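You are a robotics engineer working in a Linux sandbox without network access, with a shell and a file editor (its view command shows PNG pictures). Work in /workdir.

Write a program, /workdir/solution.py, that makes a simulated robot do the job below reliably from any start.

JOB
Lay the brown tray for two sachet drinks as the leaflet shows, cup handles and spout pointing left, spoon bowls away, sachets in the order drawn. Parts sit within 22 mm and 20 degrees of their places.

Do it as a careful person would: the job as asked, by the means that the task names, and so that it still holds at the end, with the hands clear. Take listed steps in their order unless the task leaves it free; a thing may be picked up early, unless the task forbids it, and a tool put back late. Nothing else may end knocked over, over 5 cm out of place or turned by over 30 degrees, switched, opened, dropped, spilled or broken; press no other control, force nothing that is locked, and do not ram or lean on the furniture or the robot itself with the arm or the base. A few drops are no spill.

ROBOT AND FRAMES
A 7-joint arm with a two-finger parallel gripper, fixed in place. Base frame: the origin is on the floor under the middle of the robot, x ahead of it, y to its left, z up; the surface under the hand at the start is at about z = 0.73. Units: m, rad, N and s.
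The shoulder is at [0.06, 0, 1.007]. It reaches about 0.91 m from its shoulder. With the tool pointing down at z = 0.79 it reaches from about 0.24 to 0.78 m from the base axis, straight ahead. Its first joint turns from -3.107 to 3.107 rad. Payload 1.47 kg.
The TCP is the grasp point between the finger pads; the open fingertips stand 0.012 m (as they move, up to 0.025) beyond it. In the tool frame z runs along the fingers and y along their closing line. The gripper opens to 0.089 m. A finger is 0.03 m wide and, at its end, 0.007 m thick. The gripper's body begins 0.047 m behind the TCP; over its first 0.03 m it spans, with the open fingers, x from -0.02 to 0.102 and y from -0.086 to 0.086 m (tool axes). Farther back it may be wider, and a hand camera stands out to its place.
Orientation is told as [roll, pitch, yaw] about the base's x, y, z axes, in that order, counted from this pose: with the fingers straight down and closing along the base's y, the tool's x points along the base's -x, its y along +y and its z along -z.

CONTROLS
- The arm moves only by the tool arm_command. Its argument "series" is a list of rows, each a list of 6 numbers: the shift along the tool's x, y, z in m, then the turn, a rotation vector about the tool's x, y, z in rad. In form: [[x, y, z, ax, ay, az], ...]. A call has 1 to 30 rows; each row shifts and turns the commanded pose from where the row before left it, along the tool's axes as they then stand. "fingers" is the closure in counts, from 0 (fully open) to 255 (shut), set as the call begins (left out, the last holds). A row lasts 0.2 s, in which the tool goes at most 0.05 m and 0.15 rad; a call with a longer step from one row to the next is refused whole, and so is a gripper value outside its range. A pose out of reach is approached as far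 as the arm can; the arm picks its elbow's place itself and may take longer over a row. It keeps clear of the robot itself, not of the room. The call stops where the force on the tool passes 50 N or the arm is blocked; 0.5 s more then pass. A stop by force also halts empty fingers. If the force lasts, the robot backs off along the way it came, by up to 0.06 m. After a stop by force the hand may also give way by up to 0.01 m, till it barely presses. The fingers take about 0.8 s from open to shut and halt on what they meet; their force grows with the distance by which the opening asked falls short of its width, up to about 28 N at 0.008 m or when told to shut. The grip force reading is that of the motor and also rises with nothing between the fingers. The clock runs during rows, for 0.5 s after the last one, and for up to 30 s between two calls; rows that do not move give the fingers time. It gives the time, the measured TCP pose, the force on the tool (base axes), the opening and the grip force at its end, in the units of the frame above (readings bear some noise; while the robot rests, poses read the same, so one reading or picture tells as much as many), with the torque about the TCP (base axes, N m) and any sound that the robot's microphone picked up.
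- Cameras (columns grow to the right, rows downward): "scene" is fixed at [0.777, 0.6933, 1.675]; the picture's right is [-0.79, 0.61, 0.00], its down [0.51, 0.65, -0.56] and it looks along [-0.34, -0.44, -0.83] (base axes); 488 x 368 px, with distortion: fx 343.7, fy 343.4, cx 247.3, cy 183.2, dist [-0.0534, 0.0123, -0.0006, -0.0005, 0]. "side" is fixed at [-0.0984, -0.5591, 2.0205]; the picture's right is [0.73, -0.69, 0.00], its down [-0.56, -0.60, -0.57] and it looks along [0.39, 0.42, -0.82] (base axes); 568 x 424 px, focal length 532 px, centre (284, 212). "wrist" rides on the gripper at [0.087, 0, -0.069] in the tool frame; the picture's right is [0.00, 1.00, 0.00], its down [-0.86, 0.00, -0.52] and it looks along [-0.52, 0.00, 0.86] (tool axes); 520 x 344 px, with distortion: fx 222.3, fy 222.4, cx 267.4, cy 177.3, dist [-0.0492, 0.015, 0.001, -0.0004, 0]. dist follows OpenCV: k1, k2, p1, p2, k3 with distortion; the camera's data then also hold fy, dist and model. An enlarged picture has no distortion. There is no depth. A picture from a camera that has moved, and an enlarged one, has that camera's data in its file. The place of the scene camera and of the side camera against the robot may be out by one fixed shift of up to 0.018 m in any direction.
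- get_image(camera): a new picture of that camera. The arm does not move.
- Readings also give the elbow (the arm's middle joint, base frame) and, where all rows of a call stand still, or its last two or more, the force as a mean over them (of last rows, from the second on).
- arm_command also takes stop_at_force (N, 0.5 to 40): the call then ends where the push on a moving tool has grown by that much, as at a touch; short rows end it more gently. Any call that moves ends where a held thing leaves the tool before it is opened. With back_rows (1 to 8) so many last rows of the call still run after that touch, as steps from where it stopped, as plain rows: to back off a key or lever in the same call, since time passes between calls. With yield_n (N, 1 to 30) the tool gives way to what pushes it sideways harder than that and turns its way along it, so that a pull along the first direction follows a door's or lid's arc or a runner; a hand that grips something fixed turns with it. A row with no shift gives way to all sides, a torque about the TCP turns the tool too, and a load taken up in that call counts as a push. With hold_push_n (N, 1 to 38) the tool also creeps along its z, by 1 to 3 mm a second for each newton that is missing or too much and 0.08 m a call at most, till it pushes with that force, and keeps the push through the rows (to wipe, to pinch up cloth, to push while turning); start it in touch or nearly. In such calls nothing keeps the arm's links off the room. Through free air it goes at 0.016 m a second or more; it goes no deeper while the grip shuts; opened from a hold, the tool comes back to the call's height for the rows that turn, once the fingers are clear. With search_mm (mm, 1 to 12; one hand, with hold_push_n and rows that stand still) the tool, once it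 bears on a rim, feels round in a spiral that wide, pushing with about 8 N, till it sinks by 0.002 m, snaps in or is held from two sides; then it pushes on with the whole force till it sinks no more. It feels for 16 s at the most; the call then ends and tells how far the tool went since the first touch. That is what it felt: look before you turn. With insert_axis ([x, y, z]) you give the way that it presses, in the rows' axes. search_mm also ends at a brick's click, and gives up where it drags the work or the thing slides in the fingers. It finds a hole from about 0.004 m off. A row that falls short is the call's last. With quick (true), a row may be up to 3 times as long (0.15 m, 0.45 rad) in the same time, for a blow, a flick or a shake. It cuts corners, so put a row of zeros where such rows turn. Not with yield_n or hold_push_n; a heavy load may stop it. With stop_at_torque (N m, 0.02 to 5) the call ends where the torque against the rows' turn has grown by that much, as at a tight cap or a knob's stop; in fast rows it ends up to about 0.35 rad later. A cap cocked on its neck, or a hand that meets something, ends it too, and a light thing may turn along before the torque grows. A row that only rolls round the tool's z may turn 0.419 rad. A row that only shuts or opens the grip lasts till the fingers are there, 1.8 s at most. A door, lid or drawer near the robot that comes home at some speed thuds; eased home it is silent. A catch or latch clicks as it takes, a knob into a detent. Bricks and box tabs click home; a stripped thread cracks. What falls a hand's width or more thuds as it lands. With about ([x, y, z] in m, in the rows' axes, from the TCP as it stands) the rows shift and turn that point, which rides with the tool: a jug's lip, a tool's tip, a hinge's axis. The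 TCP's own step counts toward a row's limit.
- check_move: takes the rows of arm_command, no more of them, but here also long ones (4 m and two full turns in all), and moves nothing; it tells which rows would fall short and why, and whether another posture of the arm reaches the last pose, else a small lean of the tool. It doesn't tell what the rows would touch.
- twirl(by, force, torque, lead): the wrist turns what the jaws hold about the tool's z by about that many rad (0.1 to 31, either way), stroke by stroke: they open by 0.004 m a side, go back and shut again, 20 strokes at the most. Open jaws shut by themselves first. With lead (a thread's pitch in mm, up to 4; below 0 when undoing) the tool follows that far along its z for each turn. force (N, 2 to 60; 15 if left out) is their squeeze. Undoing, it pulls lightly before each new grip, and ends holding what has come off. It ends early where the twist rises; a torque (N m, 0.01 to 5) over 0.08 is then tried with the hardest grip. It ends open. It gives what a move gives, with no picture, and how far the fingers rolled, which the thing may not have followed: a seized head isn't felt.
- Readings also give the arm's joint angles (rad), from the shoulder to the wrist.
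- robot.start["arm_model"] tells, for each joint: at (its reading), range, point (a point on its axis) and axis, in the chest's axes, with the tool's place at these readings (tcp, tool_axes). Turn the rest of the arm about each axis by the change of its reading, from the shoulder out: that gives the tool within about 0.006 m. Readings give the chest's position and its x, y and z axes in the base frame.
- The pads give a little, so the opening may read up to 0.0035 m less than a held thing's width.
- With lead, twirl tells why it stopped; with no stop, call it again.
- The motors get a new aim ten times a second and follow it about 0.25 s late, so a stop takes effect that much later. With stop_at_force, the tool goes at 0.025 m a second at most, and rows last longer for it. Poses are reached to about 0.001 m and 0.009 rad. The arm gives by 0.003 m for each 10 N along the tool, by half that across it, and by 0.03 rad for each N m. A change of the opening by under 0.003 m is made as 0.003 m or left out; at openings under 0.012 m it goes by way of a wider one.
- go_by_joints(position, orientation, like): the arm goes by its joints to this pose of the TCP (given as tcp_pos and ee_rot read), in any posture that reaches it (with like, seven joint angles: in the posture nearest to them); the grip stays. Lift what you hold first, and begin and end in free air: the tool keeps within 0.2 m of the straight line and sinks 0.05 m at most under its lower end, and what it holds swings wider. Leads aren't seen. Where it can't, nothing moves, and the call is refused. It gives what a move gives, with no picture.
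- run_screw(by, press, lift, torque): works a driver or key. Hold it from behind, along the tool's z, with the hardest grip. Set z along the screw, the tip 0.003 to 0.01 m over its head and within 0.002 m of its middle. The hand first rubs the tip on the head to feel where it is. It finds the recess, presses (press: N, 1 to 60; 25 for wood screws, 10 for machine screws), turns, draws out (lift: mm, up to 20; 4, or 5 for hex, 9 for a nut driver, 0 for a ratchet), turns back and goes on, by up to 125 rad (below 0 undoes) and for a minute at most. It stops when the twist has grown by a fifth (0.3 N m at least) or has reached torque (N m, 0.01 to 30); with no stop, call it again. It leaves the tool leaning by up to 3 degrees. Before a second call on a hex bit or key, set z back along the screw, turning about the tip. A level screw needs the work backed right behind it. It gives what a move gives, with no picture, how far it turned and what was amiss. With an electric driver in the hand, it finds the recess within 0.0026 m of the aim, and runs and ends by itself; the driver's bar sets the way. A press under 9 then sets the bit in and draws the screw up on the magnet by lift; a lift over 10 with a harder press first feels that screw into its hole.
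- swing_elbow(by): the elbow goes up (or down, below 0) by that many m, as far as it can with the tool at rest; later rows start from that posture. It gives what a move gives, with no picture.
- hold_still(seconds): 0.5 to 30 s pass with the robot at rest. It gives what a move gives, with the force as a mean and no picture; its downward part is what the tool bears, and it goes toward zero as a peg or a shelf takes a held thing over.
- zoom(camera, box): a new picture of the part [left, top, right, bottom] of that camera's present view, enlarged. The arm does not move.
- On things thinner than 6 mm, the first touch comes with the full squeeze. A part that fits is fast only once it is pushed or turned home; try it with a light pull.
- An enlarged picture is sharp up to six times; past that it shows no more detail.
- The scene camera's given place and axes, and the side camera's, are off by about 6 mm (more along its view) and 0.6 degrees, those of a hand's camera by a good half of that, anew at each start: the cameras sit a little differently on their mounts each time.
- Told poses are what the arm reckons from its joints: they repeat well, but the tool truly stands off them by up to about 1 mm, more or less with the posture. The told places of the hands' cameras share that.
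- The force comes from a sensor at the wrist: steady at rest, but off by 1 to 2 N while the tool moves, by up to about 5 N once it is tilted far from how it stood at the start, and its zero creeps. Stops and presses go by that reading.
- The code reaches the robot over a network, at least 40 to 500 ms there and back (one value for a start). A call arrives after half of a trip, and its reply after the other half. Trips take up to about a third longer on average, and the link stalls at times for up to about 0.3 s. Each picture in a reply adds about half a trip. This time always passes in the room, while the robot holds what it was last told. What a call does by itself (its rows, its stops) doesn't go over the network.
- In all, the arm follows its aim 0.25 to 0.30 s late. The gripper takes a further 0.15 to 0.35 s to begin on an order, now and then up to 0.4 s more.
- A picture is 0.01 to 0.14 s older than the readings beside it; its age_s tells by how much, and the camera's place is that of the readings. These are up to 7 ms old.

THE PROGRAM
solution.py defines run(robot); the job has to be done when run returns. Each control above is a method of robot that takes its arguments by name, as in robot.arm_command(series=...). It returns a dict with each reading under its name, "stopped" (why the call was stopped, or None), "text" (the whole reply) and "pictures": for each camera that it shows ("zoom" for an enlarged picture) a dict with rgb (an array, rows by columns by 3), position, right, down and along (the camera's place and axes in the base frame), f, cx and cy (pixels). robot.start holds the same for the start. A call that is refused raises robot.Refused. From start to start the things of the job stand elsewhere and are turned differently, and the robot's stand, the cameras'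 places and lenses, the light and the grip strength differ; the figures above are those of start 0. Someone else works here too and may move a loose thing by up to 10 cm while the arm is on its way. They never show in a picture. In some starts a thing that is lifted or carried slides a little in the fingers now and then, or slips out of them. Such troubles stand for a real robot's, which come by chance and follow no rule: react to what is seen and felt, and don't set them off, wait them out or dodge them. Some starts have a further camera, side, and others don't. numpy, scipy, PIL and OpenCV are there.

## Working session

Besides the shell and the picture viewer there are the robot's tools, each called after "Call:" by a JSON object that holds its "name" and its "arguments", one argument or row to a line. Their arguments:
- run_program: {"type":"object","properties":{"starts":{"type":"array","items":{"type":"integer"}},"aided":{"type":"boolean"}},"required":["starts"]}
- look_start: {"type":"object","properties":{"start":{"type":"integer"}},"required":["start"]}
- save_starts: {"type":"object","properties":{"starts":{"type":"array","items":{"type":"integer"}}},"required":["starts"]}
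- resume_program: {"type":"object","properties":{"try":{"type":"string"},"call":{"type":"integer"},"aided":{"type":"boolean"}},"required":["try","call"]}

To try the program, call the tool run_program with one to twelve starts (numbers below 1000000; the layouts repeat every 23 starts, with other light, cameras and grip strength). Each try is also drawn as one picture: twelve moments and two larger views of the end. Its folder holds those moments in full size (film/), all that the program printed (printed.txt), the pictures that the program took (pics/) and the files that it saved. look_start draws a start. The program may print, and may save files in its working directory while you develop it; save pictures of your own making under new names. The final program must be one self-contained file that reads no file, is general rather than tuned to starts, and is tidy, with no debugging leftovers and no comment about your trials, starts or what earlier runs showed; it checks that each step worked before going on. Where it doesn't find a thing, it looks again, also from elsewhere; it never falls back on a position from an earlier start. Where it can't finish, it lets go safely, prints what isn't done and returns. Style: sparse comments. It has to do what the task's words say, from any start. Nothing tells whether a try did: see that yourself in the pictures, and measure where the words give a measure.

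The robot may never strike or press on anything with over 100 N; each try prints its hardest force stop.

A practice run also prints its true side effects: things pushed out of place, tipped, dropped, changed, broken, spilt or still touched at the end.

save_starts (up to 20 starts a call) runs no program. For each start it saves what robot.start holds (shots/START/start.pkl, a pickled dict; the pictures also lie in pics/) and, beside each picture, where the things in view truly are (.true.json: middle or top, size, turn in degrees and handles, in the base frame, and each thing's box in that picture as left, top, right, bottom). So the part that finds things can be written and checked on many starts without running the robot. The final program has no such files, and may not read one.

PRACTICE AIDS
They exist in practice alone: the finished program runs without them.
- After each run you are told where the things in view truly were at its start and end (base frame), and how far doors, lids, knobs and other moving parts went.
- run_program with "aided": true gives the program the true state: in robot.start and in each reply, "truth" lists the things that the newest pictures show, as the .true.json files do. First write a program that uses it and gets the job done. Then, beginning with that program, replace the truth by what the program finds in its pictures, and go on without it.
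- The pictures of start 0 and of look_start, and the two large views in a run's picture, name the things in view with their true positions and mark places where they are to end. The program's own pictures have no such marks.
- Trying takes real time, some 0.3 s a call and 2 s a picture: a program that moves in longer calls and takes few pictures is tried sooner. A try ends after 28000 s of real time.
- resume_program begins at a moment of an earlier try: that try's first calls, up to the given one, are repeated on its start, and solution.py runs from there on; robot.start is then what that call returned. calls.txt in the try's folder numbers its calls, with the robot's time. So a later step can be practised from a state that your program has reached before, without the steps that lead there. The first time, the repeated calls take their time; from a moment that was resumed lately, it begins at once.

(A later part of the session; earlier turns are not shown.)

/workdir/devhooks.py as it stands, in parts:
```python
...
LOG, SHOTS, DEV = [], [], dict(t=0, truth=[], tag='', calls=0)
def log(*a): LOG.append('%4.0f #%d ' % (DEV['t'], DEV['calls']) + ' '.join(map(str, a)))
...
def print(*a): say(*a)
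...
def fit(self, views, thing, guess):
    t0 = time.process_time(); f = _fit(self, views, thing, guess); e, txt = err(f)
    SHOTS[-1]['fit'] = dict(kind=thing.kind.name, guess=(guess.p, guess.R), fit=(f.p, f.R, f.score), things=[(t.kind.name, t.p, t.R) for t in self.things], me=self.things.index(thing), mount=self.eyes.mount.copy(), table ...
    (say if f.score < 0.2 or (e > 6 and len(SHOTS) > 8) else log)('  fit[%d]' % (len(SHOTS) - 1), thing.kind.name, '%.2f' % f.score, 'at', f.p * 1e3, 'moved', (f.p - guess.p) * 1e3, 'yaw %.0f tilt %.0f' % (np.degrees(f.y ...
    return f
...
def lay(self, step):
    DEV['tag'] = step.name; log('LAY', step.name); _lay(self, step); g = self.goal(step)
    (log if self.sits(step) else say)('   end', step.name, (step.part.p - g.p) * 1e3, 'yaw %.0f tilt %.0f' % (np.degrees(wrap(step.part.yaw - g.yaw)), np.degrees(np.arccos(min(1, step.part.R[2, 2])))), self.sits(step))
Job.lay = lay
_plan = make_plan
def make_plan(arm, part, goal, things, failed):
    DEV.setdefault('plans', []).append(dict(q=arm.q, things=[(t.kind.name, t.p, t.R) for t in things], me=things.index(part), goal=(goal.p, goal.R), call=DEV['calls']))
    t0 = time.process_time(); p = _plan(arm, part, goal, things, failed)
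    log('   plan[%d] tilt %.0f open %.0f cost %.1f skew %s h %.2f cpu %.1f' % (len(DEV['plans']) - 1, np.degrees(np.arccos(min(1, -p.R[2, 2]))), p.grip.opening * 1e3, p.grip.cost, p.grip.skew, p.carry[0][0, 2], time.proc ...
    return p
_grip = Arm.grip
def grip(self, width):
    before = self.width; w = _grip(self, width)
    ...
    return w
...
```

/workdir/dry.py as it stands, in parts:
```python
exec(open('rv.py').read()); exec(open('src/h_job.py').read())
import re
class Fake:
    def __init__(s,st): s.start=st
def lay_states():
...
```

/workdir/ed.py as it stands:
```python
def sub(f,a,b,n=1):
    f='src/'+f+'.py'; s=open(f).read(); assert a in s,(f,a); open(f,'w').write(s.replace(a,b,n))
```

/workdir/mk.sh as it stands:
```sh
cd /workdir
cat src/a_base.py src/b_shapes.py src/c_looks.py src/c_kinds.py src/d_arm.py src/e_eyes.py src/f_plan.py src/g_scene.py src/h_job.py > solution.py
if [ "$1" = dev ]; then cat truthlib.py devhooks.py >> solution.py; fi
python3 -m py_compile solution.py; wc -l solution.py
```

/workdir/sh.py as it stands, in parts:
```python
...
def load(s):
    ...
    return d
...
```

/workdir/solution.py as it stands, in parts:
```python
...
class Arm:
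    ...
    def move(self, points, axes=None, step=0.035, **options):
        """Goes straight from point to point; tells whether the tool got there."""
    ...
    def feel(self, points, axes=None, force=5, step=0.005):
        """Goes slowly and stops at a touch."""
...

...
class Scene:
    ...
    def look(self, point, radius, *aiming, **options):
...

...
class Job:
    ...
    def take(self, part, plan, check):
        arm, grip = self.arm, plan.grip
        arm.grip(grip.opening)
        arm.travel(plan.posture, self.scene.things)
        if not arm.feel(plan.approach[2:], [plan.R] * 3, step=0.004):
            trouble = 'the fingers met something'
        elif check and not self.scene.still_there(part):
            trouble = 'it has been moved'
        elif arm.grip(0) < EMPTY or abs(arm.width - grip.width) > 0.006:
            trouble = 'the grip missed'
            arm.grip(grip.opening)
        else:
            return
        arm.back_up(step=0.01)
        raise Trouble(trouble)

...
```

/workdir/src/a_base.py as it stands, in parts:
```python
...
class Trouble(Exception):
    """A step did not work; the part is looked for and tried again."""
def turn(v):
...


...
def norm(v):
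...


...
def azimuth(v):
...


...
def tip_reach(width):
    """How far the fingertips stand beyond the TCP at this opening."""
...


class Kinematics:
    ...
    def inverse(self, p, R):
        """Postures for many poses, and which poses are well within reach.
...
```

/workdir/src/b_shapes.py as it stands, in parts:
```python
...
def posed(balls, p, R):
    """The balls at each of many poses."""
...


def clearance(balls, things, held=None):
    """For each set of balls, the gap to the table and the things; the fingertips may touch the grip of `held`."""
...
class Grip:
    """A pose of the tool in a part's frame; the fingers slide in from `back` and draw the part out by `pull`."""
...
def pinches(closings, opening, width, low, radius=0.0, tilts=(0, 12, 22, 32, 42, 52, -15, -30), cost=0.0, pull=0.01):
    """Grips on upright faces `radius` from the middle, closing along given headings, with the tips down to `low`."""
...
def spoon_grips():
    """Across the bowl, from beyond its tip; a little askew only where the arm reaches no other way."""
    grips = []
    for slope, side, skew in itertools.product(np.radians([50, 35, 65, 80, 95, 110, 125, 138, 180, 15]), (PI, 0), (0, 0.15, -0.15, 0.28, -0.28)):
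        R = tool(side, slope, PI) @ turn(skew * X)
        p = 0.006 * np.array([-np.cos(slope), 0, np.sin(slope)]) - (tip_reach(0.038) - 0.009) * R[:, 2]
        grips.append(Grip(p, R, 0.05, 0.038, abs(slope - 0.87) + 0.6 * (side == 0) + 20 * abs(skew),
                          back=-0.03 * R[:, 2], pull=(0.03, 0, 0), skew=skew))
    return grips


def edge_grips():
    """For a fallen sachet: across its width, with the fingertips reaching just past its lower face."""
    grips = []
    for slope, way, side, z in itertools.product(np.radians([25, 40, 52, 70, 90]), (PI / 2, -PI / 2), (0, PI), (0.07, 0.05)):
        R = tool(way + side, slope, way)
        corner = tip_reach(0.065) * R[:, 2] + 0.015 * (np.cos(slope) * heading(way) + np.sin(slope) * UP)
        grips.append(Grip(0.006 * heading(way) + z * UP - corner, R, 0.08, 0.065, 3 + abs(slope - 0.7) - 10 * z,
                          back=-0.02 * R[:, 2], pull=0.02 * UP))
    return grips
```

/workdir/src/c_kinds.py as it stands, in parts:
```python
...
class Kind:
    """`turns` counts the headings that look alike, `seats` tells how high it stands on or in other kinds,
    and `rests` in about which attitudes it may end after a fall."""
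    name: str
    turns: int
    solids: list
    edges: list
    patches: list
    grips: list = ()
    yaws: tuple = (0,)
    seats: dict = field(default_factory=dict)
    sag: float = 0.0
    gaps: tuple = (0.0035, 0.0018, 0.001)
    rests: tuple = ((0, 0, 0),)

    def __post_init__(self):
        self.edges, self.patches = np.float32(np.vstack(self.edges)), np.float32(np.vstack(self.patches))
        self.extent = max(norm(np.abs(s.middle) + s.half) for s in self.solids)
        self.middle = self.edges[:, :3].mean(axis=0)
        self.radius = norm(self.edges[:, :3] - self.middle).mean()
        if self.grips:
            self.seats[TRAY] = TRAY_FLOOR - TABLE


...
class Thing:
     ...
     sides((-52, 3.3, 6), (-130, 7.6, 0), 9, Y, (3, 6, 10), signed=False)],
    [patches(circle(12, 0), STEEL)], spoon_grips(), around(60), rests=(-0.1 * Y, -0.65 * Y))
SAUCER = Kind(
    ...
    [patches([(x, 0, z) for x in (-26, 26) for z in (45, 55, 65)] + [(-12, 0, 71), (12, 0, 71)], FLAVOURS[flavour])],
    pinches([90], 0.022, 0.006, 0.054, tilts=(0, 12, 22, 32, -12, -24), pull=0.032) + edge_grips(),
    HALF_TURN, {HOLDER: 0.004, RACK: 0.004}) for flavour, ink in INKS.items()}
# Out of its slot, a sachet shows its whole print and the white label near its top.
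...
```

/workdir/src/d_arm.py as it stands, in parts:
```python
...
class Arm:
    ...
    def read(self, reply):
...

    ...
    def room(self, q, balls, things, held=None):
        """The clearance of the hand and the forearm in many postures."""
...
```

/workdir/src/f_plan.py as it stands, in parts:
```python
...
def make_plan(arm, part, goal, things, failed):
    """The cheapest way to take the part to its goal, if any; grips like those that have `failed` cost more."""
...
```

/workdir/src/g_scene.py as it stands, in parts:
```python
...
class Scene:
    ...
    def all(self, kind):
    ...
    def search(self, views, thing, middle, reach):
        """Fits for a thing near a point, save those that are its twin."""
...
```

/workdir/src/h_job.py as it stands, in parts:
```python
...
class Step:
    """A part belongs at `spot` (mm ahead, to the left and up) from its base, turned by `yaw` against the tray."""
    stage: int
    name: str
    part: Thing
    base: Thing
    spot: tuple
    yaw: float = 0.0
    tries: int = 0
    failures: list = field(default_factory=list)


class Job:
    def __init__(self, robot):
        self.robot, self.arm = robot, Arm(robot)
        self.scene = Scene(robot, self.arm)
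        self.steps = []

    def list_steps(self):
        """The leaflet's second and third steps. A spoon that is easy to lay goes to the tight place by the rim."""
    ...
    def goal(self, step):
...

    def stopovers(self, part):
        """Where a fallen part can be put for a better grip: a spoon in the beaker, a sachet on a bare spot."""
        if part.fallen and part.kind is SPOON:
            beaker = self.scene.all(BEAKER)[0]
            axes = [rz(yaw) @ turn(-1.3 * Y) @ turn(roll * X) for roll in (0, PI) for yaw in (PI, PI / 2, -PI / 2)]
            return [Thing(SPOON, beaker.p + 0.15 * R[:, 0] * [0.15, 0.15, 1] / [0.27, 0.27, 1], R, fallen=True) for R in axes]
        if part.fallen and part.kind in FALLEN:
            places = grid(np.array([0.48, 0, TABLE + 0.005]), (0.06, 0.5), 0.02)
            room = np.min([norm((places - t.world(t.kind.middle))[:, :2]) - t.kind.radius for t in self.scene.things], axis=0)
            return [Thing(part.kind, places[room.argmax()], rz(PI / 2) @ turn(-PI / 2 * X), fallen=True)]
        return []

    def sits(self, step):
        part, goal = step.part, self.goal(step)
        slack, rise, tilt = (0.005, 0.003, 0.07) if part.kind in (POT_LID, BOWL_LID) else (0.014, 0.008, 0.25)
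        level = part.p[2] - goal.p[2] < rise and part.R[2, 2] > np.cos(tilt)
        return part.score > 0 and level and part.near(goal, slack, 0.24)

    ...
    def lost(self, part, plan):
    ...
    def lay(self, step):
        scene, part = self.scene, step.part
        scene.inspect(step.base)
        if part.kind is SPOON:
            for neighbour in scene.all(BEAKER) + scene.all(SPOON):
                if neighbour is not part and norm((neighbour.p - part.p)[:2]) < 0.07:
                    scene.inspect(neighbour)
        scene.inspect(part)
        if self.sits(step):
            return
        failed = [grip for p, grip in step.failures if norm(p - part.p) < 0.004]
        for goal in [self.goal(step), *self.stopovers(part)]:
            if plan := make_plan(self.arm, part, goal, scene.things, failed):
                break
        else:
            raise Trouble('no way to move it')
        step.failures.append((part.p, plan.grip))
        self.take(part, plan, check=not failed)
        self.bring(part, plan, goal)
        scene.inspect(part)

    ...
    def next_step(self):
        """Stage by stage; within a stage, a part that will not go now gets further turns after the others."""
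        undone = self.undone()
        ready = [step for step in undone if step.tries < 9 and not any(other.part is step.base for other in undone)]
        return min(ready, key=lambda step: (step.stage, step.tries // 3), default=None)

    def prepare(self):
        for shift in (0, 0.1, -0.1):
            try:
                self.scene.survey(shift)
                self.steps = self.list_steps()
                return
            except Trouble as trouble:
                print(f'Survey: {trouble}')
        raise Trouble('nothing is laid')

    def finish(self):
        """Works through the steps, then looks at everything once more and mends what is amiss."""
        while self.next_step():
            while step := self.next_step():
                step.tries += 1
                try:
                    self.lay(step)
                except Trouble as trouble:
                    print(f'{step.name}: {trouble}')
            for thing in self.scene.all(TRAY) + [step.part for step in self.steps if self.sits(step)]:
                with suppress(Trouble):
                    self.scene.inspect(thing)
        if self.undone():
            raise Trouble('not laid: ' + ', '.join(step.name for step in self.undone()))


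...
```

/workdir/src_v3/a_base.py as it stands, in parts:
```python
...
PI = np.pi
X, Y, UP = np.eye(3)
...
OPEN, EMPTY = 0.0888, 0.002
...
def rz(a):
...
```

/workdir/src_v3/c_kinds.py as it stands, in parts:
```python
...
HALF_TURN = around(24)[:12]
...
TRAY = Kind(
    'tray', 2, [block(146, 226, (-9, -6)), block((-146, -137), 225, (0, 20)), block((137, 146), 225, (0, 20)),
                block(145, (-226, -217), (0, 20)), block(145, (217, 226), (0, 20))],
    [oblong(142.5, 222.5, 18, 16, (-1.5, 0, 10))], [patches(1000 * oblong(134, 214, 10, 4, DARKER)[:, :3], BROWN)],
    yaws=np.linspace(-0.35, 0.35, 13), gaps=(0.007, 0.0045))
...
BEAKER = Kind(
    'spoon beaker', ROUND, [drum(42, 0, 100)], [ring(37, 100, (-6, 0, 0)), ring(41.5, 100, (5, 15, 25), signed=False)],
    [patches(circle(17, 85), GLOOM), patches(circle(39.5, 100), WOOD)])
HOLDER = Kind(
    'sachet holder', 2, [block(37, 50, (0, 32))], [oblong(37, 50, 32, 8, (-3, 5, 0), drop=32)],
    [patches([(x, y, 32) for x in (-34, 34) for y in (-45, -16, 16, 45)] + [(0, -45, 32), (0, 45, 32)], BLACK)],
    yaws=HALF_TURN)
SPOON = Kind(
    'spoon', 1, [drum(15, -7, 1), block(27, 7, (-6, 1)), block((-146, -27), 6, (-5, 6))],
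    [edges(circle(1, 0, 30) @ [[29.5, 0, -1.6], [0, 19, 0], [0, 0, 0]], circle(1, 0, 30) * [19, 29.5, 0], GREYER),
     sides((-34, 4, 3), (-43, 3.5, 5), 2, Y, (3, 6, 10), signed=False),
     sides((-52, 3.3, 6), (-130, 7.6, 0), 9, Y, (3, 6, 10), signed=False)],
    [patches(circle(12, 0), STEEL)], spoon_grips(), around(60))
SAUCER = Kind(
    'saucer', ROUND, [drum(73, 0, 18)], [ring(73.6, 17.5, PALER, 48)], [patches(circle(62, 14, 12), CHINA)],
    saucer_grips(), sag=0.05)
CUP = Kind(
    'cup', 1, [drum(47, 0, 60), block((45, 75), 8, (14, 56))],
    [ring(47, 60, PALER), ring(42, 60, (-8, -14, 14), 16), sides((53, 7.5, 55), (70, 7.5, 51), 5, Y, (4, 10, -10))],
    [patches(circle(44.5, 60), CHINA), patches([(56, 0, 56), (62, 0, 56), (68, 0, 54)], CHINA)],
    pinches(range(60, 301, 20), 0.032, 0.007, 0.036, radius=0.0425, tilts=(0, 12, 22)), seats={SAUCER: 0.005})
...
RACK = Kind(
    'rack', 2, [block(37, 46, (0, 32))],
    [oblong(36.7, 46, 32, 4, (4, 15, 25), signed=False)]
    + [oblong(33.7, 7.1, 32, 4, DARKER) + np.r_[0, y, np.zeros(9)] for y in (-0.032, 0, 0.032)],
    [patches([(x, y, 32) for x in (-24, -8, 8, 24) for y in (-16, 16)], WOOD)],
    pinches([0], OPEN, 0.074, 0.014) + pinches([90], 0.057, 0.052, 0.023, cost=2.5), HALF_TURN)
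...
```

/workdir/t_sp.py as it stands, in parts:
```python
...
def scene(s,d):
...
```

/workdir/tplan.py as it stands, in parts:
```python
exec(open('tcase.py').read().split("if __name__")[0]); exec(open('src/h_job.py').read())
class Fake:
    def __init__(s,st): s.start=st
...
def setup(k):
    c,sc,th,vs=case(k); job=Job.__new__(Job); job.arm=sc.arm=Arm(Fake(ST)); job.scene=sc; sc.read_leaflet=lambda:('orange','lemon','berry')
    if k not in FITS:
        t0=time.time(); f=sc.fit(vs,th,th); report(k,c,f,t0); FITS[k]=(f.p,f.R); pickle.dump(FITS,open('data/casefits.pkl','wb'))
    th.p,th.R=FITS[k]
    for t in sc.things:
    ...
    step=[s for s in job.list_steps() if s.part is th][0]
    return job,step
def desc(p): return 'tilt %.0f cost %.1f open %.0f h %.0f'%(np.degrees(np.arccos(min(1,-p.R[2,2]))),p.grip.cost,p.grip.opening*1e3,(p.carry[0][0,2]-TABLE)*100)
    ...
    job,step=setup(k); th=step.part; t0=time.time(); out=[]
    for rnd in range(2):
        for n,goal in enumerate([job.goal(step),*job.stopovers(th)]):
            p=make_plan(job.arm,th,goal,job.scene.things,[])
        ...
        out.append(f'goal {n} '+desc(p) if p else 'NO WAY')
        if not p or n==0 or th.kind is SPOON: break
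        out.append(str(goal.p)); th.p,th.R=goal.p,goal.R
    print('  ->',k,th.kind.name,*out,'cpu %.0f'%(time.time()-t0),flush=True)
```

```bash
cd /workdir && cat > tdiag.py <<'E'
exec(open('tplan.py').read().split("if __name__=='__main__':\n  for k")[0])
def diag(arm,part,goal,things,n=4):
    orig=Arm.rate
    def rate(self,paths,R,balls,things,held=None):
        c,q=orig(self,paths,R,balls,things,held)
        q2,ok=self.model.inverse(paths[:,-1],R); q1,ok1=self.model.inverse(paths[:,0],R)
        gaps={t.kind.name:np.min([self.room(q2,balls,[t],held)]+[clearance(posed(balls,paths[:,k],R),[t],held) for k in range(paths.shape[1])],0) for i,t in enumerate(things)}
        print('  rate n',len(c),'reach',ok.sum(),(ok&ok1).sum(),'finite',np.isfinite(c).sum())
        floor=np.min([clearance(posed(balls,paths[:,k],R),[],held) for k in range(paths.shape[1])],0)
        worst=np.min(list(gaps.values()),0); idx=[i for i in np.argsort(-worst) if ok[i]][:n]
        for i in idx: print('     ',i,'z',R[i][:,2],ok1[i],'floor %.0f'%(floor[i]*1e3),{k:round(v[i]*1e3) for k,v in gaps.items() if v[i]<min(0.005,floor[i]-1e-6)})
        return c,q
    Arm.rate=rate
    try: print('plan',bool(make_plan(arm,part,goal,things,[])))
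    finally: Arm.rate=orig
if __name__=='__main__':
  for k in map(int,sys.argv[1:]):
    job,step=setup(k); th=step.part; print(k,th.kind.name,th.p)
    diag(job.arm,th,job.stopovers(th)[-1],job.scene.things)
E
export OMP_NUM_THREADS=1; python3 tdiag.py 5 45 59 60 61 62 63
```

```text
5 spoon [ 0.41 -0.16  0.74]
  rate n 100 reach 40 34 finite 0
      83 z [ 0.08  0.33 -0.94] True floor -3 {'tray': -7}
      89 z [ 0.08  0.33 -0.94] True floor -3 {'tray': -7}
      84 z [-0.2  -0.15 -0.97] True floor -0 {'tray': -7}
      88 z [-0.2  -0.15 -0.97] True floor -0 {'tray': -7}
plan False
45 spoon [ 0.48 -0.11  0.74]
  rate n 100 reach 30 23 finite 0
      80 z [-0.09  0.07 -0.99] True floor 3 {'tray': -1}
      85 z [-0.09  0.07 -0.99] True floor 3 {'tray': -1}
      82 z [-0.11 -0.08 -0.99] True floor 2 {'tray': -1}
      86 z [-0.11 -0.08 -0.99] False floor 2 {'tray': -1}
plan False
59 orange sachet [ 0.42 -0.17  0.73]
  rate n 52 reach 20 18 finite 0
      49 z [ 0.15 -0.01 -0.99] True floor 9 {'pot lid': 0, 'pot': -3}
      51 z [ 0.15 -0.01 -0.99] True floor 9 {'pot lid': 0, 'pot': -3}
      48 z [ 0.15 -0.01 -0.99] True floor 12 {'pot lid': -17, 'pot': -21}
      50 z [ 0.15 -0.01 -0.99] True floor 12 {'pot lid': -17, 'pot': -21}
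plan False
60 lemon sachet [ 0.56 -0.33  0.74]
  rate n 52 reach 44 44 finite 0
      41 z [ 0.34  0.03 -0.94] True floor 11 {'tray': -7}
      43 z [ 0.34  0.03 -0.94] True floor 11 {'tray': -7}
      35 z [ 0.61  0.05 -0.79] True floor 11 {'tray': -7}
      33 z [ 0.61  0.05 -0.79] True floor 11 {'tray': -7}
plan False
61 berry sachet [ 0.48 -0.08  0.74]
  rate n 52 reach 44 30 finite 0
      49 z [-0.    0.2  -0.98] True floor 11 {'saucer': -1, 'pot lid': 3}
      43 z [ 0.33  0.12 -0.94] True floor 12 {'saucer': -6, 'pot lid': -5}
      41 z [ 0.33  0.12 -0.94] True floor 12 {'saucer': -6}
      33 z [ 0.6   0.03 -0.8 ] False floor 12 {'saucer': -8}
plan False
62 orange sachet [ 0.57 -0.23  0.74]
  rate n 52 reach 13 13 finite 0
      34 z [-0.04  0.63 -0.78] True floor 11 {'sachet holder': -12, 'lemon sachet': -9}
      32 z [-0.04  0.63 -0.78] True floor 9 {'sachet holder': -12, 'lemon sachet': -9}
      41 z [-0.02  0.36 -0.93] True floor 11 {'sachet holder': -9, 'lemon sachet': -13, 'berry sachet': -2}
      43 z [-0.02  0.36 -0.93] True floor 11 {'sachet holder': -9, 'lemon sachet': -13, 'berry sachet': -2}
plan False
63 lemon sachet [ 0.48 -0.12  0.75]
  rate n 52 reach 19 17 finite 0
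      24 z [-0.45  0.53 -0.72] True floor 20 {'sugar lid': -7, 'sugar bowl': -16, 'sachet holder': -7}
      26 z [-0.45  0.53 -0.72] True floor 29 {'sugar lid': -7, 'sugar bowl': -16}
      19 z [-0.53  0.67 -0.52] False floor 26 {'sugar lid': -8, 'sugar bowl': -16}
      17 z [-0.53  0.67 -0.52] False floor -15 {'sugar bowl': -16}
plan False
```

```bash
cd /workdir && python3 - <<'E'
from ed import sub
s=open('src/b_shapes.py').read()
s=s[:s.index('def edge_grips')]+'''def ground_grips(down, across, width, corners, tilts, cost):
    """For a flat thing fallen on its side `down`: the fingers close `across` it, their lowest corner on the ground."""
    grips = []
    for corner, tilt, y in itertools.product(corners, np.radians(tilts), (across, -across)):
        z = turn(tilt * across) @ down
        x = np.cross(y, z)
        p = np.array(corner) / 1000 - tip_reach(width) * z - 0.015 * np.sign(round(x @ down, 3)) * x
        grips.append(Grip(p, np.column_stack([x, y, z]), min(OPEN, width + 0.01), width, cost + abs(tilt) / 2,
                          back=-0.02 * z, pull=-0.02 * down))
    return grips


def sachet_grips():
    grips = pinches([90], 0.022, 0.006, 0.054, tilts=(0, 12, 22, 32, -12, -24), pull=0.032)
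    for face in (1, -1):
        for z in (70, 50, 30, 12):
            grips += ground_grips(face * Y, face * X, 0.065, [(0, 6 * face, z)], (-65, -50, -38, -20, 0, 20, 40), 4 - z / 50)
        grips += ground_grips(face * Y, UP, 0.082, [(x, 6 * face, 41) for x in (-20, 0, 20)], (-40, -20, 0, 20, 40), 4)
    return grips
'''
open('src/b_shapes.py','w').write(s)
sub('b_shapes','[50, 35, 65, 80, 95, 110, 125, 138, 180, 15]','[50, 35, 65, 80, 95, 110, 15]')
sub('b_shapes','''pull=(0.03, 0, 0), skew=skew))
    return grips''','''pull=(0.03, 0, 0), skew=skew))
    return grips + ground_grips(UP, Y, 0.038, [(0, 0, 4)], (0, -20, -35, -50), 6)''')
sub('c_kinds','''    pinches([90], 0.022, 0.006, 0.054, tilts=(0, 12, 22, 32, -12, -24), pull=0.032) + edge_grips(),
    HALF_TURN,''','''    sachet_grips(), HALF_TURN,''')
sub('h_job','beaker.p + 0.15 * R[:, 0] * [0.15, 0.15, 1] / [0.27, 0.27, 1]','beaker.p + R[:, 0] * [0.08, 0.08, 0.153]')
E
export OMP_NUM_THREADS=1;  python3 tplan.py 5 45 54 59 60 61 62 63 64 65 66 67 68 69 70;  python3 tdiag.py 5 45
```

```text
  -> 5 spoon NO WAY cpu 0
  -> 45 spoon NO WAY cpu 0
  -> 54 spoon goal 0 tilt 48 cost 0.0 open 50 h 10 cpu 0
  -> 59 orange sachet goal 1 tilt 8 cost 3.4 open 75 h 14 [ 0.42 -0.5   0.73] goal 0 tilt 38 cost 2.9 open 75 h 16 cpu 1
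  -> 60 lemon sachet NO WAY cpu 0
  -> 61 berry sachet goal 1 tilt 21 cost 3.6 open 75 h 15 [ 0.42 -0.5   0.73] goal 0 tilt 38 cost 2.9 open 75 h 16 cpu 1
  -> 62 orange sachet goal 1 tilt 20 cost 4.2 open 89 h 8 [ 0.42 -0.5   0.73] goal 0 tilt 38 cost 2.9 open 75 h 16 cpu 1
  -> 63 lemon sachet goal 1 tilt 17 cost 4.2 open 89 h 9 [ 0.42 -0.5   0.73] goal 0 tilt 38 cost 2.9 open 75 h 16 cpu 1
  -> 64 berry sachet goal 0 tilt 41 cost 0.2 open 22 h 18 cpu 0
  -> 65 orange sachet goal 0 tilt 34 cost 3.2 open 75 h 17 cpu 0
  -> 66 orange sachet goal 0 tilt 13 cost 2.9 open 75 h 18 cpu 0
  -> 67 lemon sachet goal 1 tilt 7 cost 3.2 open 75 h 9 [ 0.42 -0.5   0.73] goal 0 tilt 38 cost 2.9 open 75 h 18 cpu 1
  -> 68 berry sachet goal 0 tilt 20 cost 2.8 open 75 h 15 cpu 0
  -> 69 orange sachet goal 1 tilt 13 cost 4.0 open 89 h 12 [ 0.42 -0.5   0.73] goal 0 tilt 38 cost 2.9 open 75 h 16 cpu 1
  -> 70 lemon sachet goal 1 tilt 48 cost 2.9 open 75 h 14 [ 0.42 -0.5   0.73] goal 0 tilt 38 cost 2.9 open 75 h 16 cpu 1
5 spoon [ 0.41 -0.16  0.74]
  rate n 78 reach 18 13 finite 0
      75 z [-0.55  0.36 -0.76] True floor 12 {'tray': -7, 'cup': 5}
      70 z [-0.06  0.09 -0.99] True floor 10 {'tray': -8}
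      71 z [-0.06  0.09 -0.99] False floor 10 {'tray': -8}
      73 z [-0.35  0.26 -0.9 ] True floor 12 {'tray': -8}
plan False
45 spoon [ 0.48 -0.11  0.74]
  rate n 78 reach 8 8 finite 0
      75 z [-0.64  0.13 -0.76] True floor 11 {'tray': -2, 'cup': 0}
      70 z [-0.09  0.07 -0.99] True floor 8 {'tray': -2}
      71 z [-0.09  0.07 -0.99] True floor 8 {'tray': -2}
      72 z [-0.42  0.11 -0.9 ] True floor 11 {'tray': -3}
plan False
```

```bash
cd /workdir && python3 - <<'E'
import json,glob,collections,pickle
import numpy as np
D=collections.defaultdict(set)
for f in glob.glob('shots/*/pics/*.true.json'):
    for t in json.load(open(f))['things']:
        if 'centre' in t: D[t['name']].add(tuple(np.round(t['centre'],2)))
for n,v in D.items():
    v=np.array(list(v)); print(n,len(v),'x',v[:,0].min(),v[:,0].max(),'y',v[:,1].min(),v[:,1].max(),'|y|min',np.abs(v[:,1]).min(),'z',v[:,2].min(),v[:,2].max())
E
export OMP_NUM_THREADS=1; python3 tcase.py 5 45 54 60
```

```text
serving tray 12 x 0.42 0.49 y -0.16 0.09 |y|min 0.01 z 0.74 0.74
saucer 46 x 0.28 0.38 y -0.51 0.44 |y|min 0.24 z 0.74 0.74
cup 36 x 0.45 0.57 y -0.46 0.4 |y|min 0.14 z 0.76 0.76
spoon 44 x 0.46 0.59 y 0.26 0.57 |y|min 0.26 z 0.81 0.81
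sachet rack 23 x 0.37 0.82 y -0.6 -0.32 |y|min 0.32 z 0.75 0.75
orange sachet 9 x 0.65 0.7 y -0.48 -0.22 |y|min 0.22 z 0.78 0.78
lemon sachet 9 x 0.58 0.63 y -0.48 -0.22 |y|min 0.22 z 0.78 0.78
berry sachet 9 x 0.61 0.66 y -0.48 -0.22 |y|min 0.22 z 0.78 0.78
hot water pot 23 x 0.65 0.8 y 0.23 0.49 |y|min 0.23 z 0.78 0.78
pot lid 23 x 0.28 0.74 y 0.4 0.65 |y|min 0.4 z 0.74 0.74
sugar bowl 22 x 0.55 0.75 y -0.56 -0.33 |y|min 0.33 z 0.76 0.76
sugar lid 22 x 0.29 0.62 y -0.67 -0.39 |y|min 0.39 z 0.74 0.74
leaflet 10 x 0.71 0.79 y -0.06 0.12 |y|min 0.0 z 0.86 0.86
spoon pot 8 x 0.47 0.55 y 0.27 0.52 |y|min 0.27 z 0.78 0.78Traceback (most recent call last):
  File "/workdir/tcase.py", line 24, in <module>
    f=sc.eyes.roam(vs,FALLEN.get(th.kind,th.kind),th.p+([0.03,-0.02,0] if 'sachet' in th.kind.name else 0),0.12); report(k,c,f,t0); ims+=paint(c,sc,vs,f)
TypeError: Eyes.roam() missing 1 required positional argument: 'twins'
```

```bash
cd /workdir && sed -i 's/,0.12); report/,0.12,sc.twins(th)); report/' tcase.py; export OMP_NUM_THREADS=1; python3 tcase.py 5 45 54 60; python3 - <<'E'
import cv2,numpy as np
a=cv2.imread('pics/m1.png'); b=[cv2.resize(cv2.imread(f),(800,600)) for f in ('start0/pics/000_scene.png','start0/pics/000_side.png')]
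cv2.imwrite('pics/m2.png',np.vstack([a,np.hstack(b)]))
E
```

```text
5 spoon 0.60 err [-0. -2.  0.] tilt 6 true 176 yaw -30 -30.0 cpu 3.7
45 spoon 0.64 err [ 1.  2. -1.] tilt 4 true 176 yaw -8 -8.0 cpu 3.7
54 spoon 0.61 err [ 2. -2.  1.] tilt 2 true 7 yaw 6 5.0 cpu 3.2
60 lemon sachet 0.57 err [1. 0. 2.] tilt 90 true 90 yaw -85 -85.0 cpu 4.6
```

View /workdir/pics/m2.png

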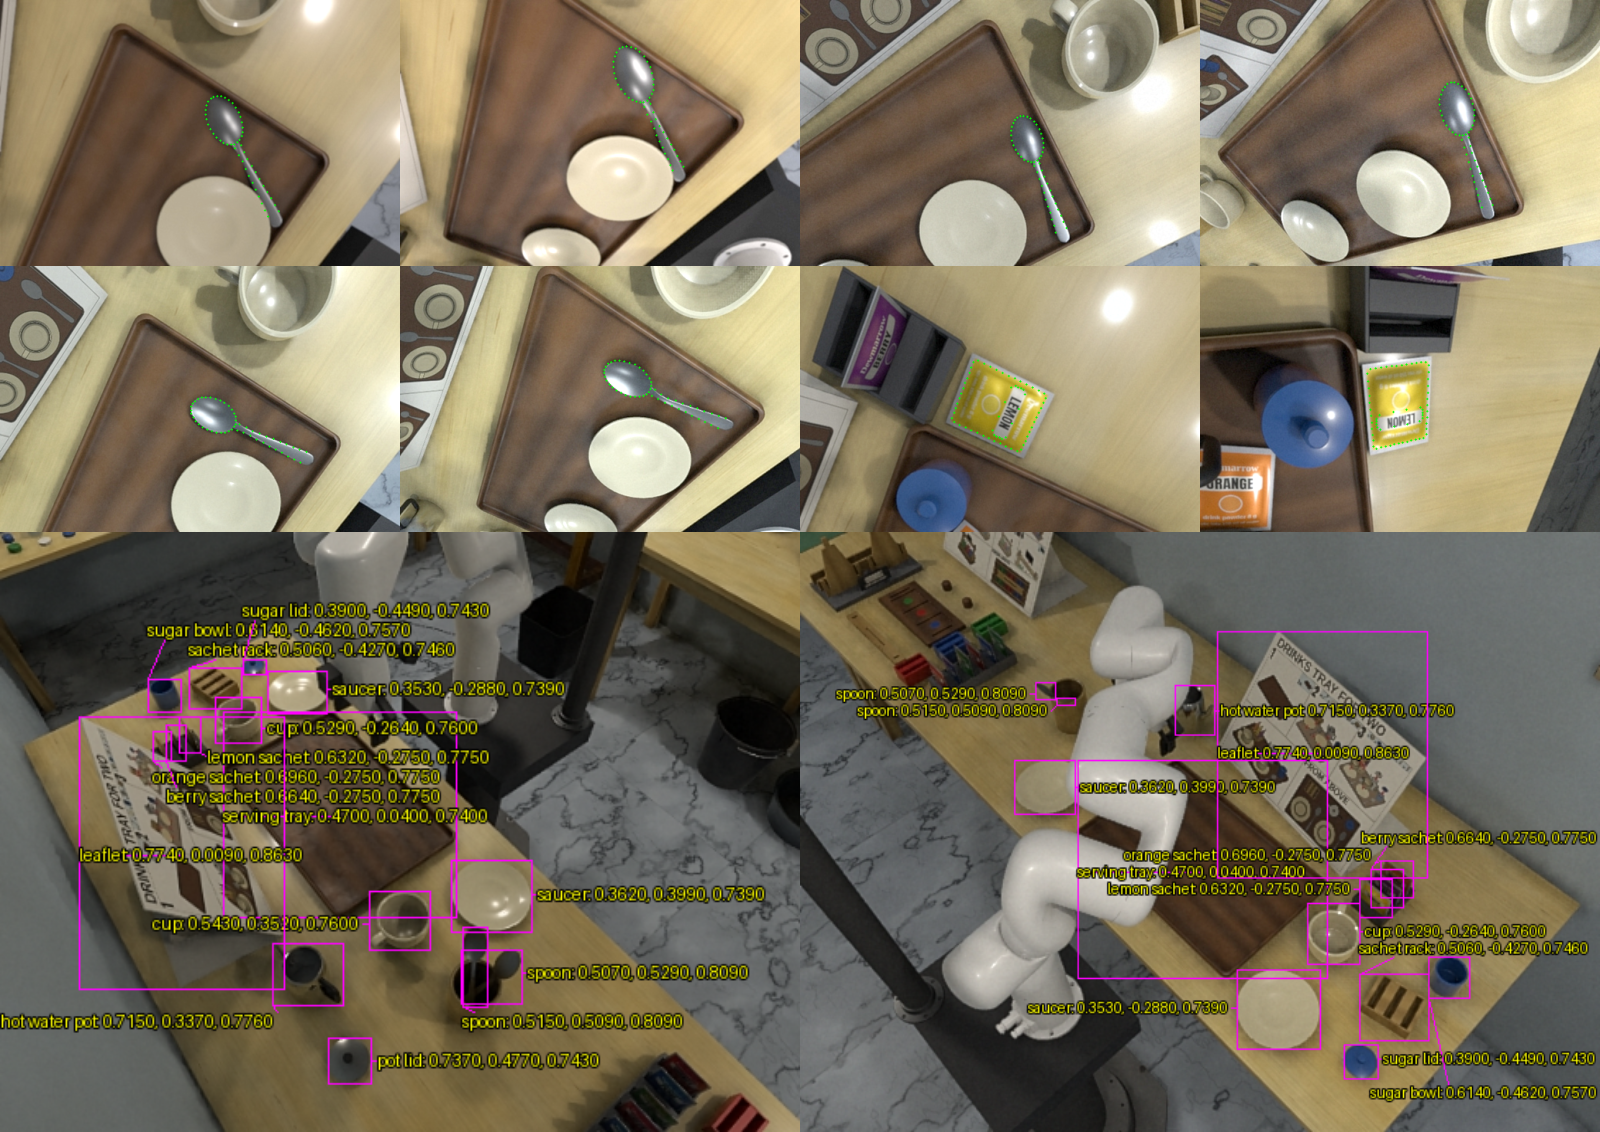

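```bash
cd /workdir && python3 - <<'E'
from ed import sub
s=open('src/h_job.py').read()
a=s.index('    def stopovers('); b=s.index('    def sits(')
s=s[:a]+'''    def stopovers(self, part):
        """Where a part can be put for a better grip: a spoon back in the beaker, anything on the roomiest bare spot."""
        kind, others = part.kind, [t for t in self.scene.things if t is not part and t.kind is not TRAY]
        if kind is SPOON:
            beaker = self.scene.all(BEAKER)[0]
            for roll, yaw in itertools.product((0, PI), (PI, PI / 2, -PI / 2)):
                R = rz(yaw) @ turn(-1.3 * Y) @ turn(roll * X)
                yield Thing(kind, beaker.p + R[:, 0] * [0.08, 0.08, 0.153], R, fallen=True)
        spot = max(self.spots, key=lambda p: min(norm((t.p - p)[:2]) for t in others))
        for yaw, (height, attitude) in itertools.product((0, PI / 2, -PI / 2), kind.lies):
            R = rz(azimuth(spot) + PI + yaw) @ attitude
            yield Thing(kind, spot + height * UP - R @ kind.middle * [1, 1, 0], R, fallen=True)

'''+s[b:]
open('src/h_job.py','w').write(s)
sub('h_job','self.steps = []','self.steps, self.spots = [], []')
sub('h_job','''                self.steps = self.list_steps()
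''','''                self.steps = self.list_steps()
                self.spots = [t.p + 0.005 * UP * (t.kind is TRAY) for t in self.scene.things if t.kind in (TRAY, SAUCER, CUP)]
''')
sub('h_job','''        for goal in [self.goal(step), *self.stopovers(part)]:
''','''        for goal in [self.goal(step), *(self.stopovers(part) if part.fallen or step.troubles > 2 else ())]:
''')
sub('h_job','''    tries: int = 0
''','''    tries: int = 0
    troubles: int = 0
''')
sub('h_job','step.tries < 9','step.tries < 12')
sub('h_job','step.tries // 3','step.troubles // 3')
sub('h_job','''                    print(f'{step.name}: {trouble}')
''','''                    step.troubles += 1
                    print(f'{step.name}: {trouble}')
''')
sub('c_kinds','''    rests: tuple = ((0, 0, 0),)
''','''    rests: tuple = ((0, 0, 0),)
    lies: tuple = ((0, np.eye(3)),)
''')
sub('c_kinds',', rests=(-0.1 * Y, -0.65 * Y))',''',
    rests=(-0.1 * Y, -0.65 * Y), lies=((0.01, turn(-0.055 * Y)), (0.003, turn(PI * X))))''')
sub('c_kinds','{HOLDER: 0.004, RACK: 0.004}) for','{HOLDER: 0.004, RACK: 0.004}, lies=((0.005, rz(PI / 2) @ turn(PI / 2 * X)),))\n    for')
sub('b_shapes','''    return grips + ground_grips(UP, Y, 0.038, [(0, 0, 4)], (0, -20, -35, -50), 6)''','''    return (grips + ground_grips(UP, Y, 0.038, [(0, 0, 4)], (0, -20, -35, -50), 6)
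            + ground_grips(UP, Y, 0.011, [(-85, 0, 5)], (0, 20, -20), 8)
            + ground_grips(-UP, Y, 0.011, [(-85, 0, -3)], (0, 20, -20), 8))''')
E
python3 - <<'E'
s=open('/workdir/tplan.py').read()
s=s.replace("    return job,step","    s0=int(re.search(r'start(\\d+)',c['run'])[1])%23; job.spots=[p+0.005*UP*(n=='tray') for n,p,R in LAY[s0][2]['things'] if n in('tray','saucer','cup')]\n    return job,step")
s=s.replace("class Fake","import re\nLAY=pickle.load(open('data/lay.pkl','rb'))\nclass Fake")
s=s.replace("for rnd in range(2)","for rnd in range(3)").replace("or th.kind is SPOON: break","or goal.p[2]>0.8: break")
open('/workdir/tplan.py','w').write(s)
E
sed -i 's/job.stopovers(th)\[-1\]/list(job.stopovers(th))[int(os.environ.get("G",-1))]/' tdiag.py
export OMP_NUM_THREADS=1;  python3 tplan.py 5 45 54 59 60 61 62 63 67 69 70
```

```text
  -> 5 spoon NO WAY cpu 1
  -> 45 spoon goal 8 tilt 26 cost 8.2 open 21 h 10 [0.35 0.39 0.73] goal 5 tilt 0 cost 6.0 open 48 h 27 cpu 5
  -> 54 spoon goal 0 tilt 48 cost 0.0 open 50 h 10 cpu 0
  -> 59 orange sachet goal 3 tilt 8 cost 3.4 open 75 h 14 [ 0.24 -0.38  0.73] goal 0 tilt 38 cost 2.9 open 75 h 16 cpu 7
  -> 60 lemon sachet NO WAY cpu 0
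  -> 61 berry sachet goal 3 tilt 21 cost 3.6 open 75 h 15 [ 0.24 -0.38  0.73] goal 0 tilt 20 cost 2.8 open 75 h 15 cpu 1
  -> 62 orange sachet goal 1 tilt 20 cost 4.2 open 89 h 12 [0.4  0.45 0.73] goal 1 tilt 0 cost 2.6 open 75 h 8 [0.4  0.45 0.73] goal 1 tilt 0 cost 2.6 open 75 h 8 [0.4  0.45 0.73] cpu 1
  -> 63 lemon sachet goal 1 tilt 17 cost 4.2 open 89 h 11 [0.4  0.45 0.73] goal 1 tilt 0 cost 2.6 open 75 h 8 [0.4  0.45 0.73] goal 1 tilt 0 cost 2.6 open 75 h 8 [0.4  0.45 0.73] cpu 1
  -> 67 lemon sachet goal 1 tilt 13 cost 3.4 open 75 h 8 [ 0.33 -0.3   0.73] goal 1 tilt 0 cost 2.6 open 75 h 8 [ 0.33 -0.3   0.73] goal 1 tilt 0 cost 2.6 open 75 h 8 [ 0.33 -0.3   0.73] cpu 1
  -> 69 orange sachet goal 1 tilt 13 cost 4.0 open 89 h 12 [ 0.38 -0.45  0.73] goal 1 tilt 0 cost 2.6 open 75 h 8 [ 0.38 -0.45  0.73] goal 1 tilt 0 cost 2.6 open 75 h 8 [ 0.38 -0.45  0.73] cpu 2
  -> 70 lemon sachet goal 1 tilt 48 cost 2.9 open 75 h 14 [ 0.38 -0.45  0.73] goal 1 tilt 0 cost 2.6 open 75 h 8 [ 0.38 -0.45  0.73] goal 1 tilt 0 cost 2.6 open 75 h 8 [ 0.38 -0.45  0.73] cpu 2
```

```bash
cd /workdir && python3 - <<'E'
from ed import sub
sub('b_shapes','''[(-85, 0, 5)], (0, 20, -20), 8)''','''[(-80, 0, 9), (-60, 0, 7), (-105, 0, 10)], (0, 20, -20), 8)''')
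sub('b_shapes','''[(-85, 0, -3)], (0, 20, -20), 8))''','''[(-80, 0, -3), (-60, 0, -3), (-105, 0, -3)], (0, 20, -20), 8))''')
sub('h_job','''        for goal in [self.goal(step), *(self.stopovers(part) if part.fallen or step.troubles > 2 else ())]:
            if plan := make_plan(self.arm, part, goal, scene.things, failed):
                break
        else:
            raise Trouble('no way to move it')
''','''        plan, goal = self.route(step, failed)
''')
sub('h_job','''    def sits(self''','''    def route(self, step, failed):
        """A plan to the part's place, or else to a stopover from where it can go on; and where that plan ends."""
        part, goal, things = step.part, self.goal(step), self.scene.things
        if plan := make_plan(self.arm, part, goal, things, failed):
            return plan, goal
        for stop in self.stopovers(part) if part.fallen or step.troubles > 2 else ():
            if part.kind is SPOON or make_plan(self.arm, stop, goal, [stop if t is part else t for t in things], []):
                if plan := make_plan(self.arm, part, stop, things, failed):
                    return plan, stop
        raise Trouble('no way to move it')

    def sits(self''')
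sub('h_job','itertools.product((0, PI / 2, -PI / 2), kind.lies)','itertools.product((PI / 2, -PI / 2, 0, PI), kind.lies)')
s=open('tplan.py').read()
a=s.index("        for n,goal in enumerate"); b=s.index("        out.append(str(goal.p))")
s=s[:a]+'''        try: p,goal=job.route(step,[])
        except Trouble: out.append('NO WAY'); break
        out.append(('stop ' if goal.fallen else 'final ')+desc(p))
        if not goal.fallen or goal.p[2]>0.8: break
'''+s[b:]
open('tplan.py','w').write(s)
E
export OMP_NUM_THREADS=1;  python3 tplan.py 5 45 54 59 60 61 62 63 67 69 70
```

```text
  -> 5 spoon stop tilt 6 cost 8.0 open 21 h 9 [0.33 0.36 0.73] stop tilt 20 cost 6.2 open 48 h 28 cpu 5
  -> 45 spoon stop tilt 26 cost 8.2 open 21 h 10 [0.4  0.39 0.73] stop tilt 20 cost 6.2 open 48 h 34 cpu 6
  -> 54 spoon final tilt 48 cost 0.0 open 50 h 10 cpu 0
  -> 59 orange sachet stop tilt 8 cost 3.4 open 75 h 14 [ 0.24 -0.38  0.73] final tilt 38 cost 2.9 open 75 h 16 cpu 1
  -> 60 lemon sachet NO WAY cpu 1
  -> 61 berry sachet stop tilt 21 cost 3.6 open 75 h 15 [ 0.24 -0.38  0.73] final tilt 20 cost 2.8 open 75 h 15 cpu 1
  -> 62 orange sachet stop tilt 1 cost 4.0 open 89 h 12 [0.41 0.36 0.73] final tilt 38 cost 2.9 open 75 h 16 cpu 36
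  -> 63 lemon sachet stop tilt 7 cost 4.0 open 89 h 11 [0.31 0.44 0.73] final tilt 38 cost 2.9 open 75 h 16 cpu 1
  -> 67 lemon sachet stop tilt 7 cost 3.2 open 75 h 9 [ 0.32 -0.21  0.73] final tilt 38 cost 2.9 open 75 h 16 cpu 1
  -> 69 orange sachet stop tilt 13 cost 4.0 open 89 h 12 [ 0.39 -0.36  0.73] final tilt 38 cost 2.9 open 75 h 16 cpu 1
  -> 70 lemon sachet stop tilt 48 cost 2.9 open 75 h 14 [ 0.39 -0.36  0.73] final tilt 38 cost 2.9 open 75 h 16 cpu 1
```

```bash
cd /workdir && python3 - <<'E'
from ed import sub
sub('h_job','''        if not arm.feel(plan.approach[2:], [plan.R] * 3, step=0.004):
''','''        arm.feel(plan.approach[2:], [plan.R] * 3, step=0.004)
        if norm(arm.p - plan.approach[-1]) > 0.004:
''')
sub('h_job','''key=lambda p: min(norm((t.p - p)[:2]) for t in others))''','''key=lambda p: min(0.15, *(norm((t.p - p)[:2]) for t in others)) - 0.05 * norm(part.p - p))''')
s=open('devhooks.py').read()
s=s.replace("p = _plan(arm, part, goal, things, failed)\n","p = _plan(arm, part, goal, things, failed)\n    if not p: log('   no plan', goal.p * 1e3, 'cpu %.1f' % (time.process_time() - t0)); return p\n")
s=s.replace("(log if self.sits(step) else say)('   end'","(log if self.sits(step) else say)('   stop' if step.part.fallen else '   end'")
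s=s.replace("(say if f.score < 0.2 or (e > 6 and len(SHOTS) > 8) else log)","(say if f.score < 0.2 or (e > 6 and len(SHOTS) > 8 and not thing.fallen) else log)")
open('devhooks.py','w').write(s)
E
cat > drops.py <<'E'


# dev only: lets chosen parts go on their way, so that the recovery can be practised
NAMES = {'pot': 'hot water pot', 'rack': 'sachet rack'}
DROP = dict(rng=None)
_bring = Job.bring
def bring(self, part, plan, goal):
    if DROP['rng'] is None:
        DROP['rng'] = np.random.default_rng(int(np.asarray(self.robot.start['pictures']['wrist']['rgb'], dtype=np.int64).sum()))
    name, rng, arm = DEV['tag'], DROP['rng'], self.arm
    key = next((k for k in POOL if k in name and ('lid' in k) == ('lid' in name)), None)
    if goal.fallen or part.fallen and DROP.get(name) or key is None or rng.random() > POOL[key] or DROP.get(name): return _bring(self, part, plan, goal)
    DROP[name] = 1
    points, axes = plan.carry; n = 1 if rng.random() < PTOP else int(rng.integers(2, len(points) - 1))
    arm.move([plan.pull, points[0]], [plan.R, axes[0]], step=0.015)
    if n > 1: arm.move(points[1:n], axes[1:n])
    arm.move(points[n - 1:n + 2], axes[n - 1:n + 2], fingers=int(np.interp(min(OPEN, plan.grip.width + 0.02), [0, 0.0192, 0.044, OPEN], [255, 200, 128, 0])))
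    try: self.lost(part, plan)
    except Trouble: pass
    guess = part.p; self.scene.look(guess, 0.25, 0.4)
    ts = [t for t in SHOTS[-1]['truth'] if t['name'] == NAMES.get(part.kind.name, part.kind.name) and 'centre' in t]
    t = min(ts, key=lambda t: norm(np.array(t['centre']) - guess)) if ts else {}
    say('DROP[%d]' % (len(SHOTS) - 1), name, n, 'at', np.array(t.get('centre', [0, 0, 0])) * 1e3, 'tilt', t.get('tilt'))
    raise Trouble('dropped')
Job.bring = bring
_lay2 = Job.lay
def lay2(self, step):
    try: _lay2(self, step)
    except Trouble as e:
        if 'nowhere' in str(e): step.tries += 12
        if 'no way' in str(e): step.tries += 4
        if str(e) != 'dropped': raise
Job.lay = lay2
_steps = Job.list_steps
Job.list_steps = lambda self: _steps(self)[:NSTEPS]
_say = say
def say(*a): (log if str(a[0]).startswith(('  fit', 'SWEEP', '   sound')) else _say)(*a)
E
cat > mkd.sh <<'E'
# usage: sh mkd.sh "{name part: chance}" PTOP NSTEPS
sh mk.sh dev >/dev/null; echo "POOL, PTOP, NSTEPS = $1, $2, ${3:-14}" >> solution.py; cat drops.py >> solution.py; python3 -m py_compile solution.py
E
sh mkd.sh "{'spoon':1,'pot':1,'sachet':0.7}" 0.05
```

```text
(no output)
```

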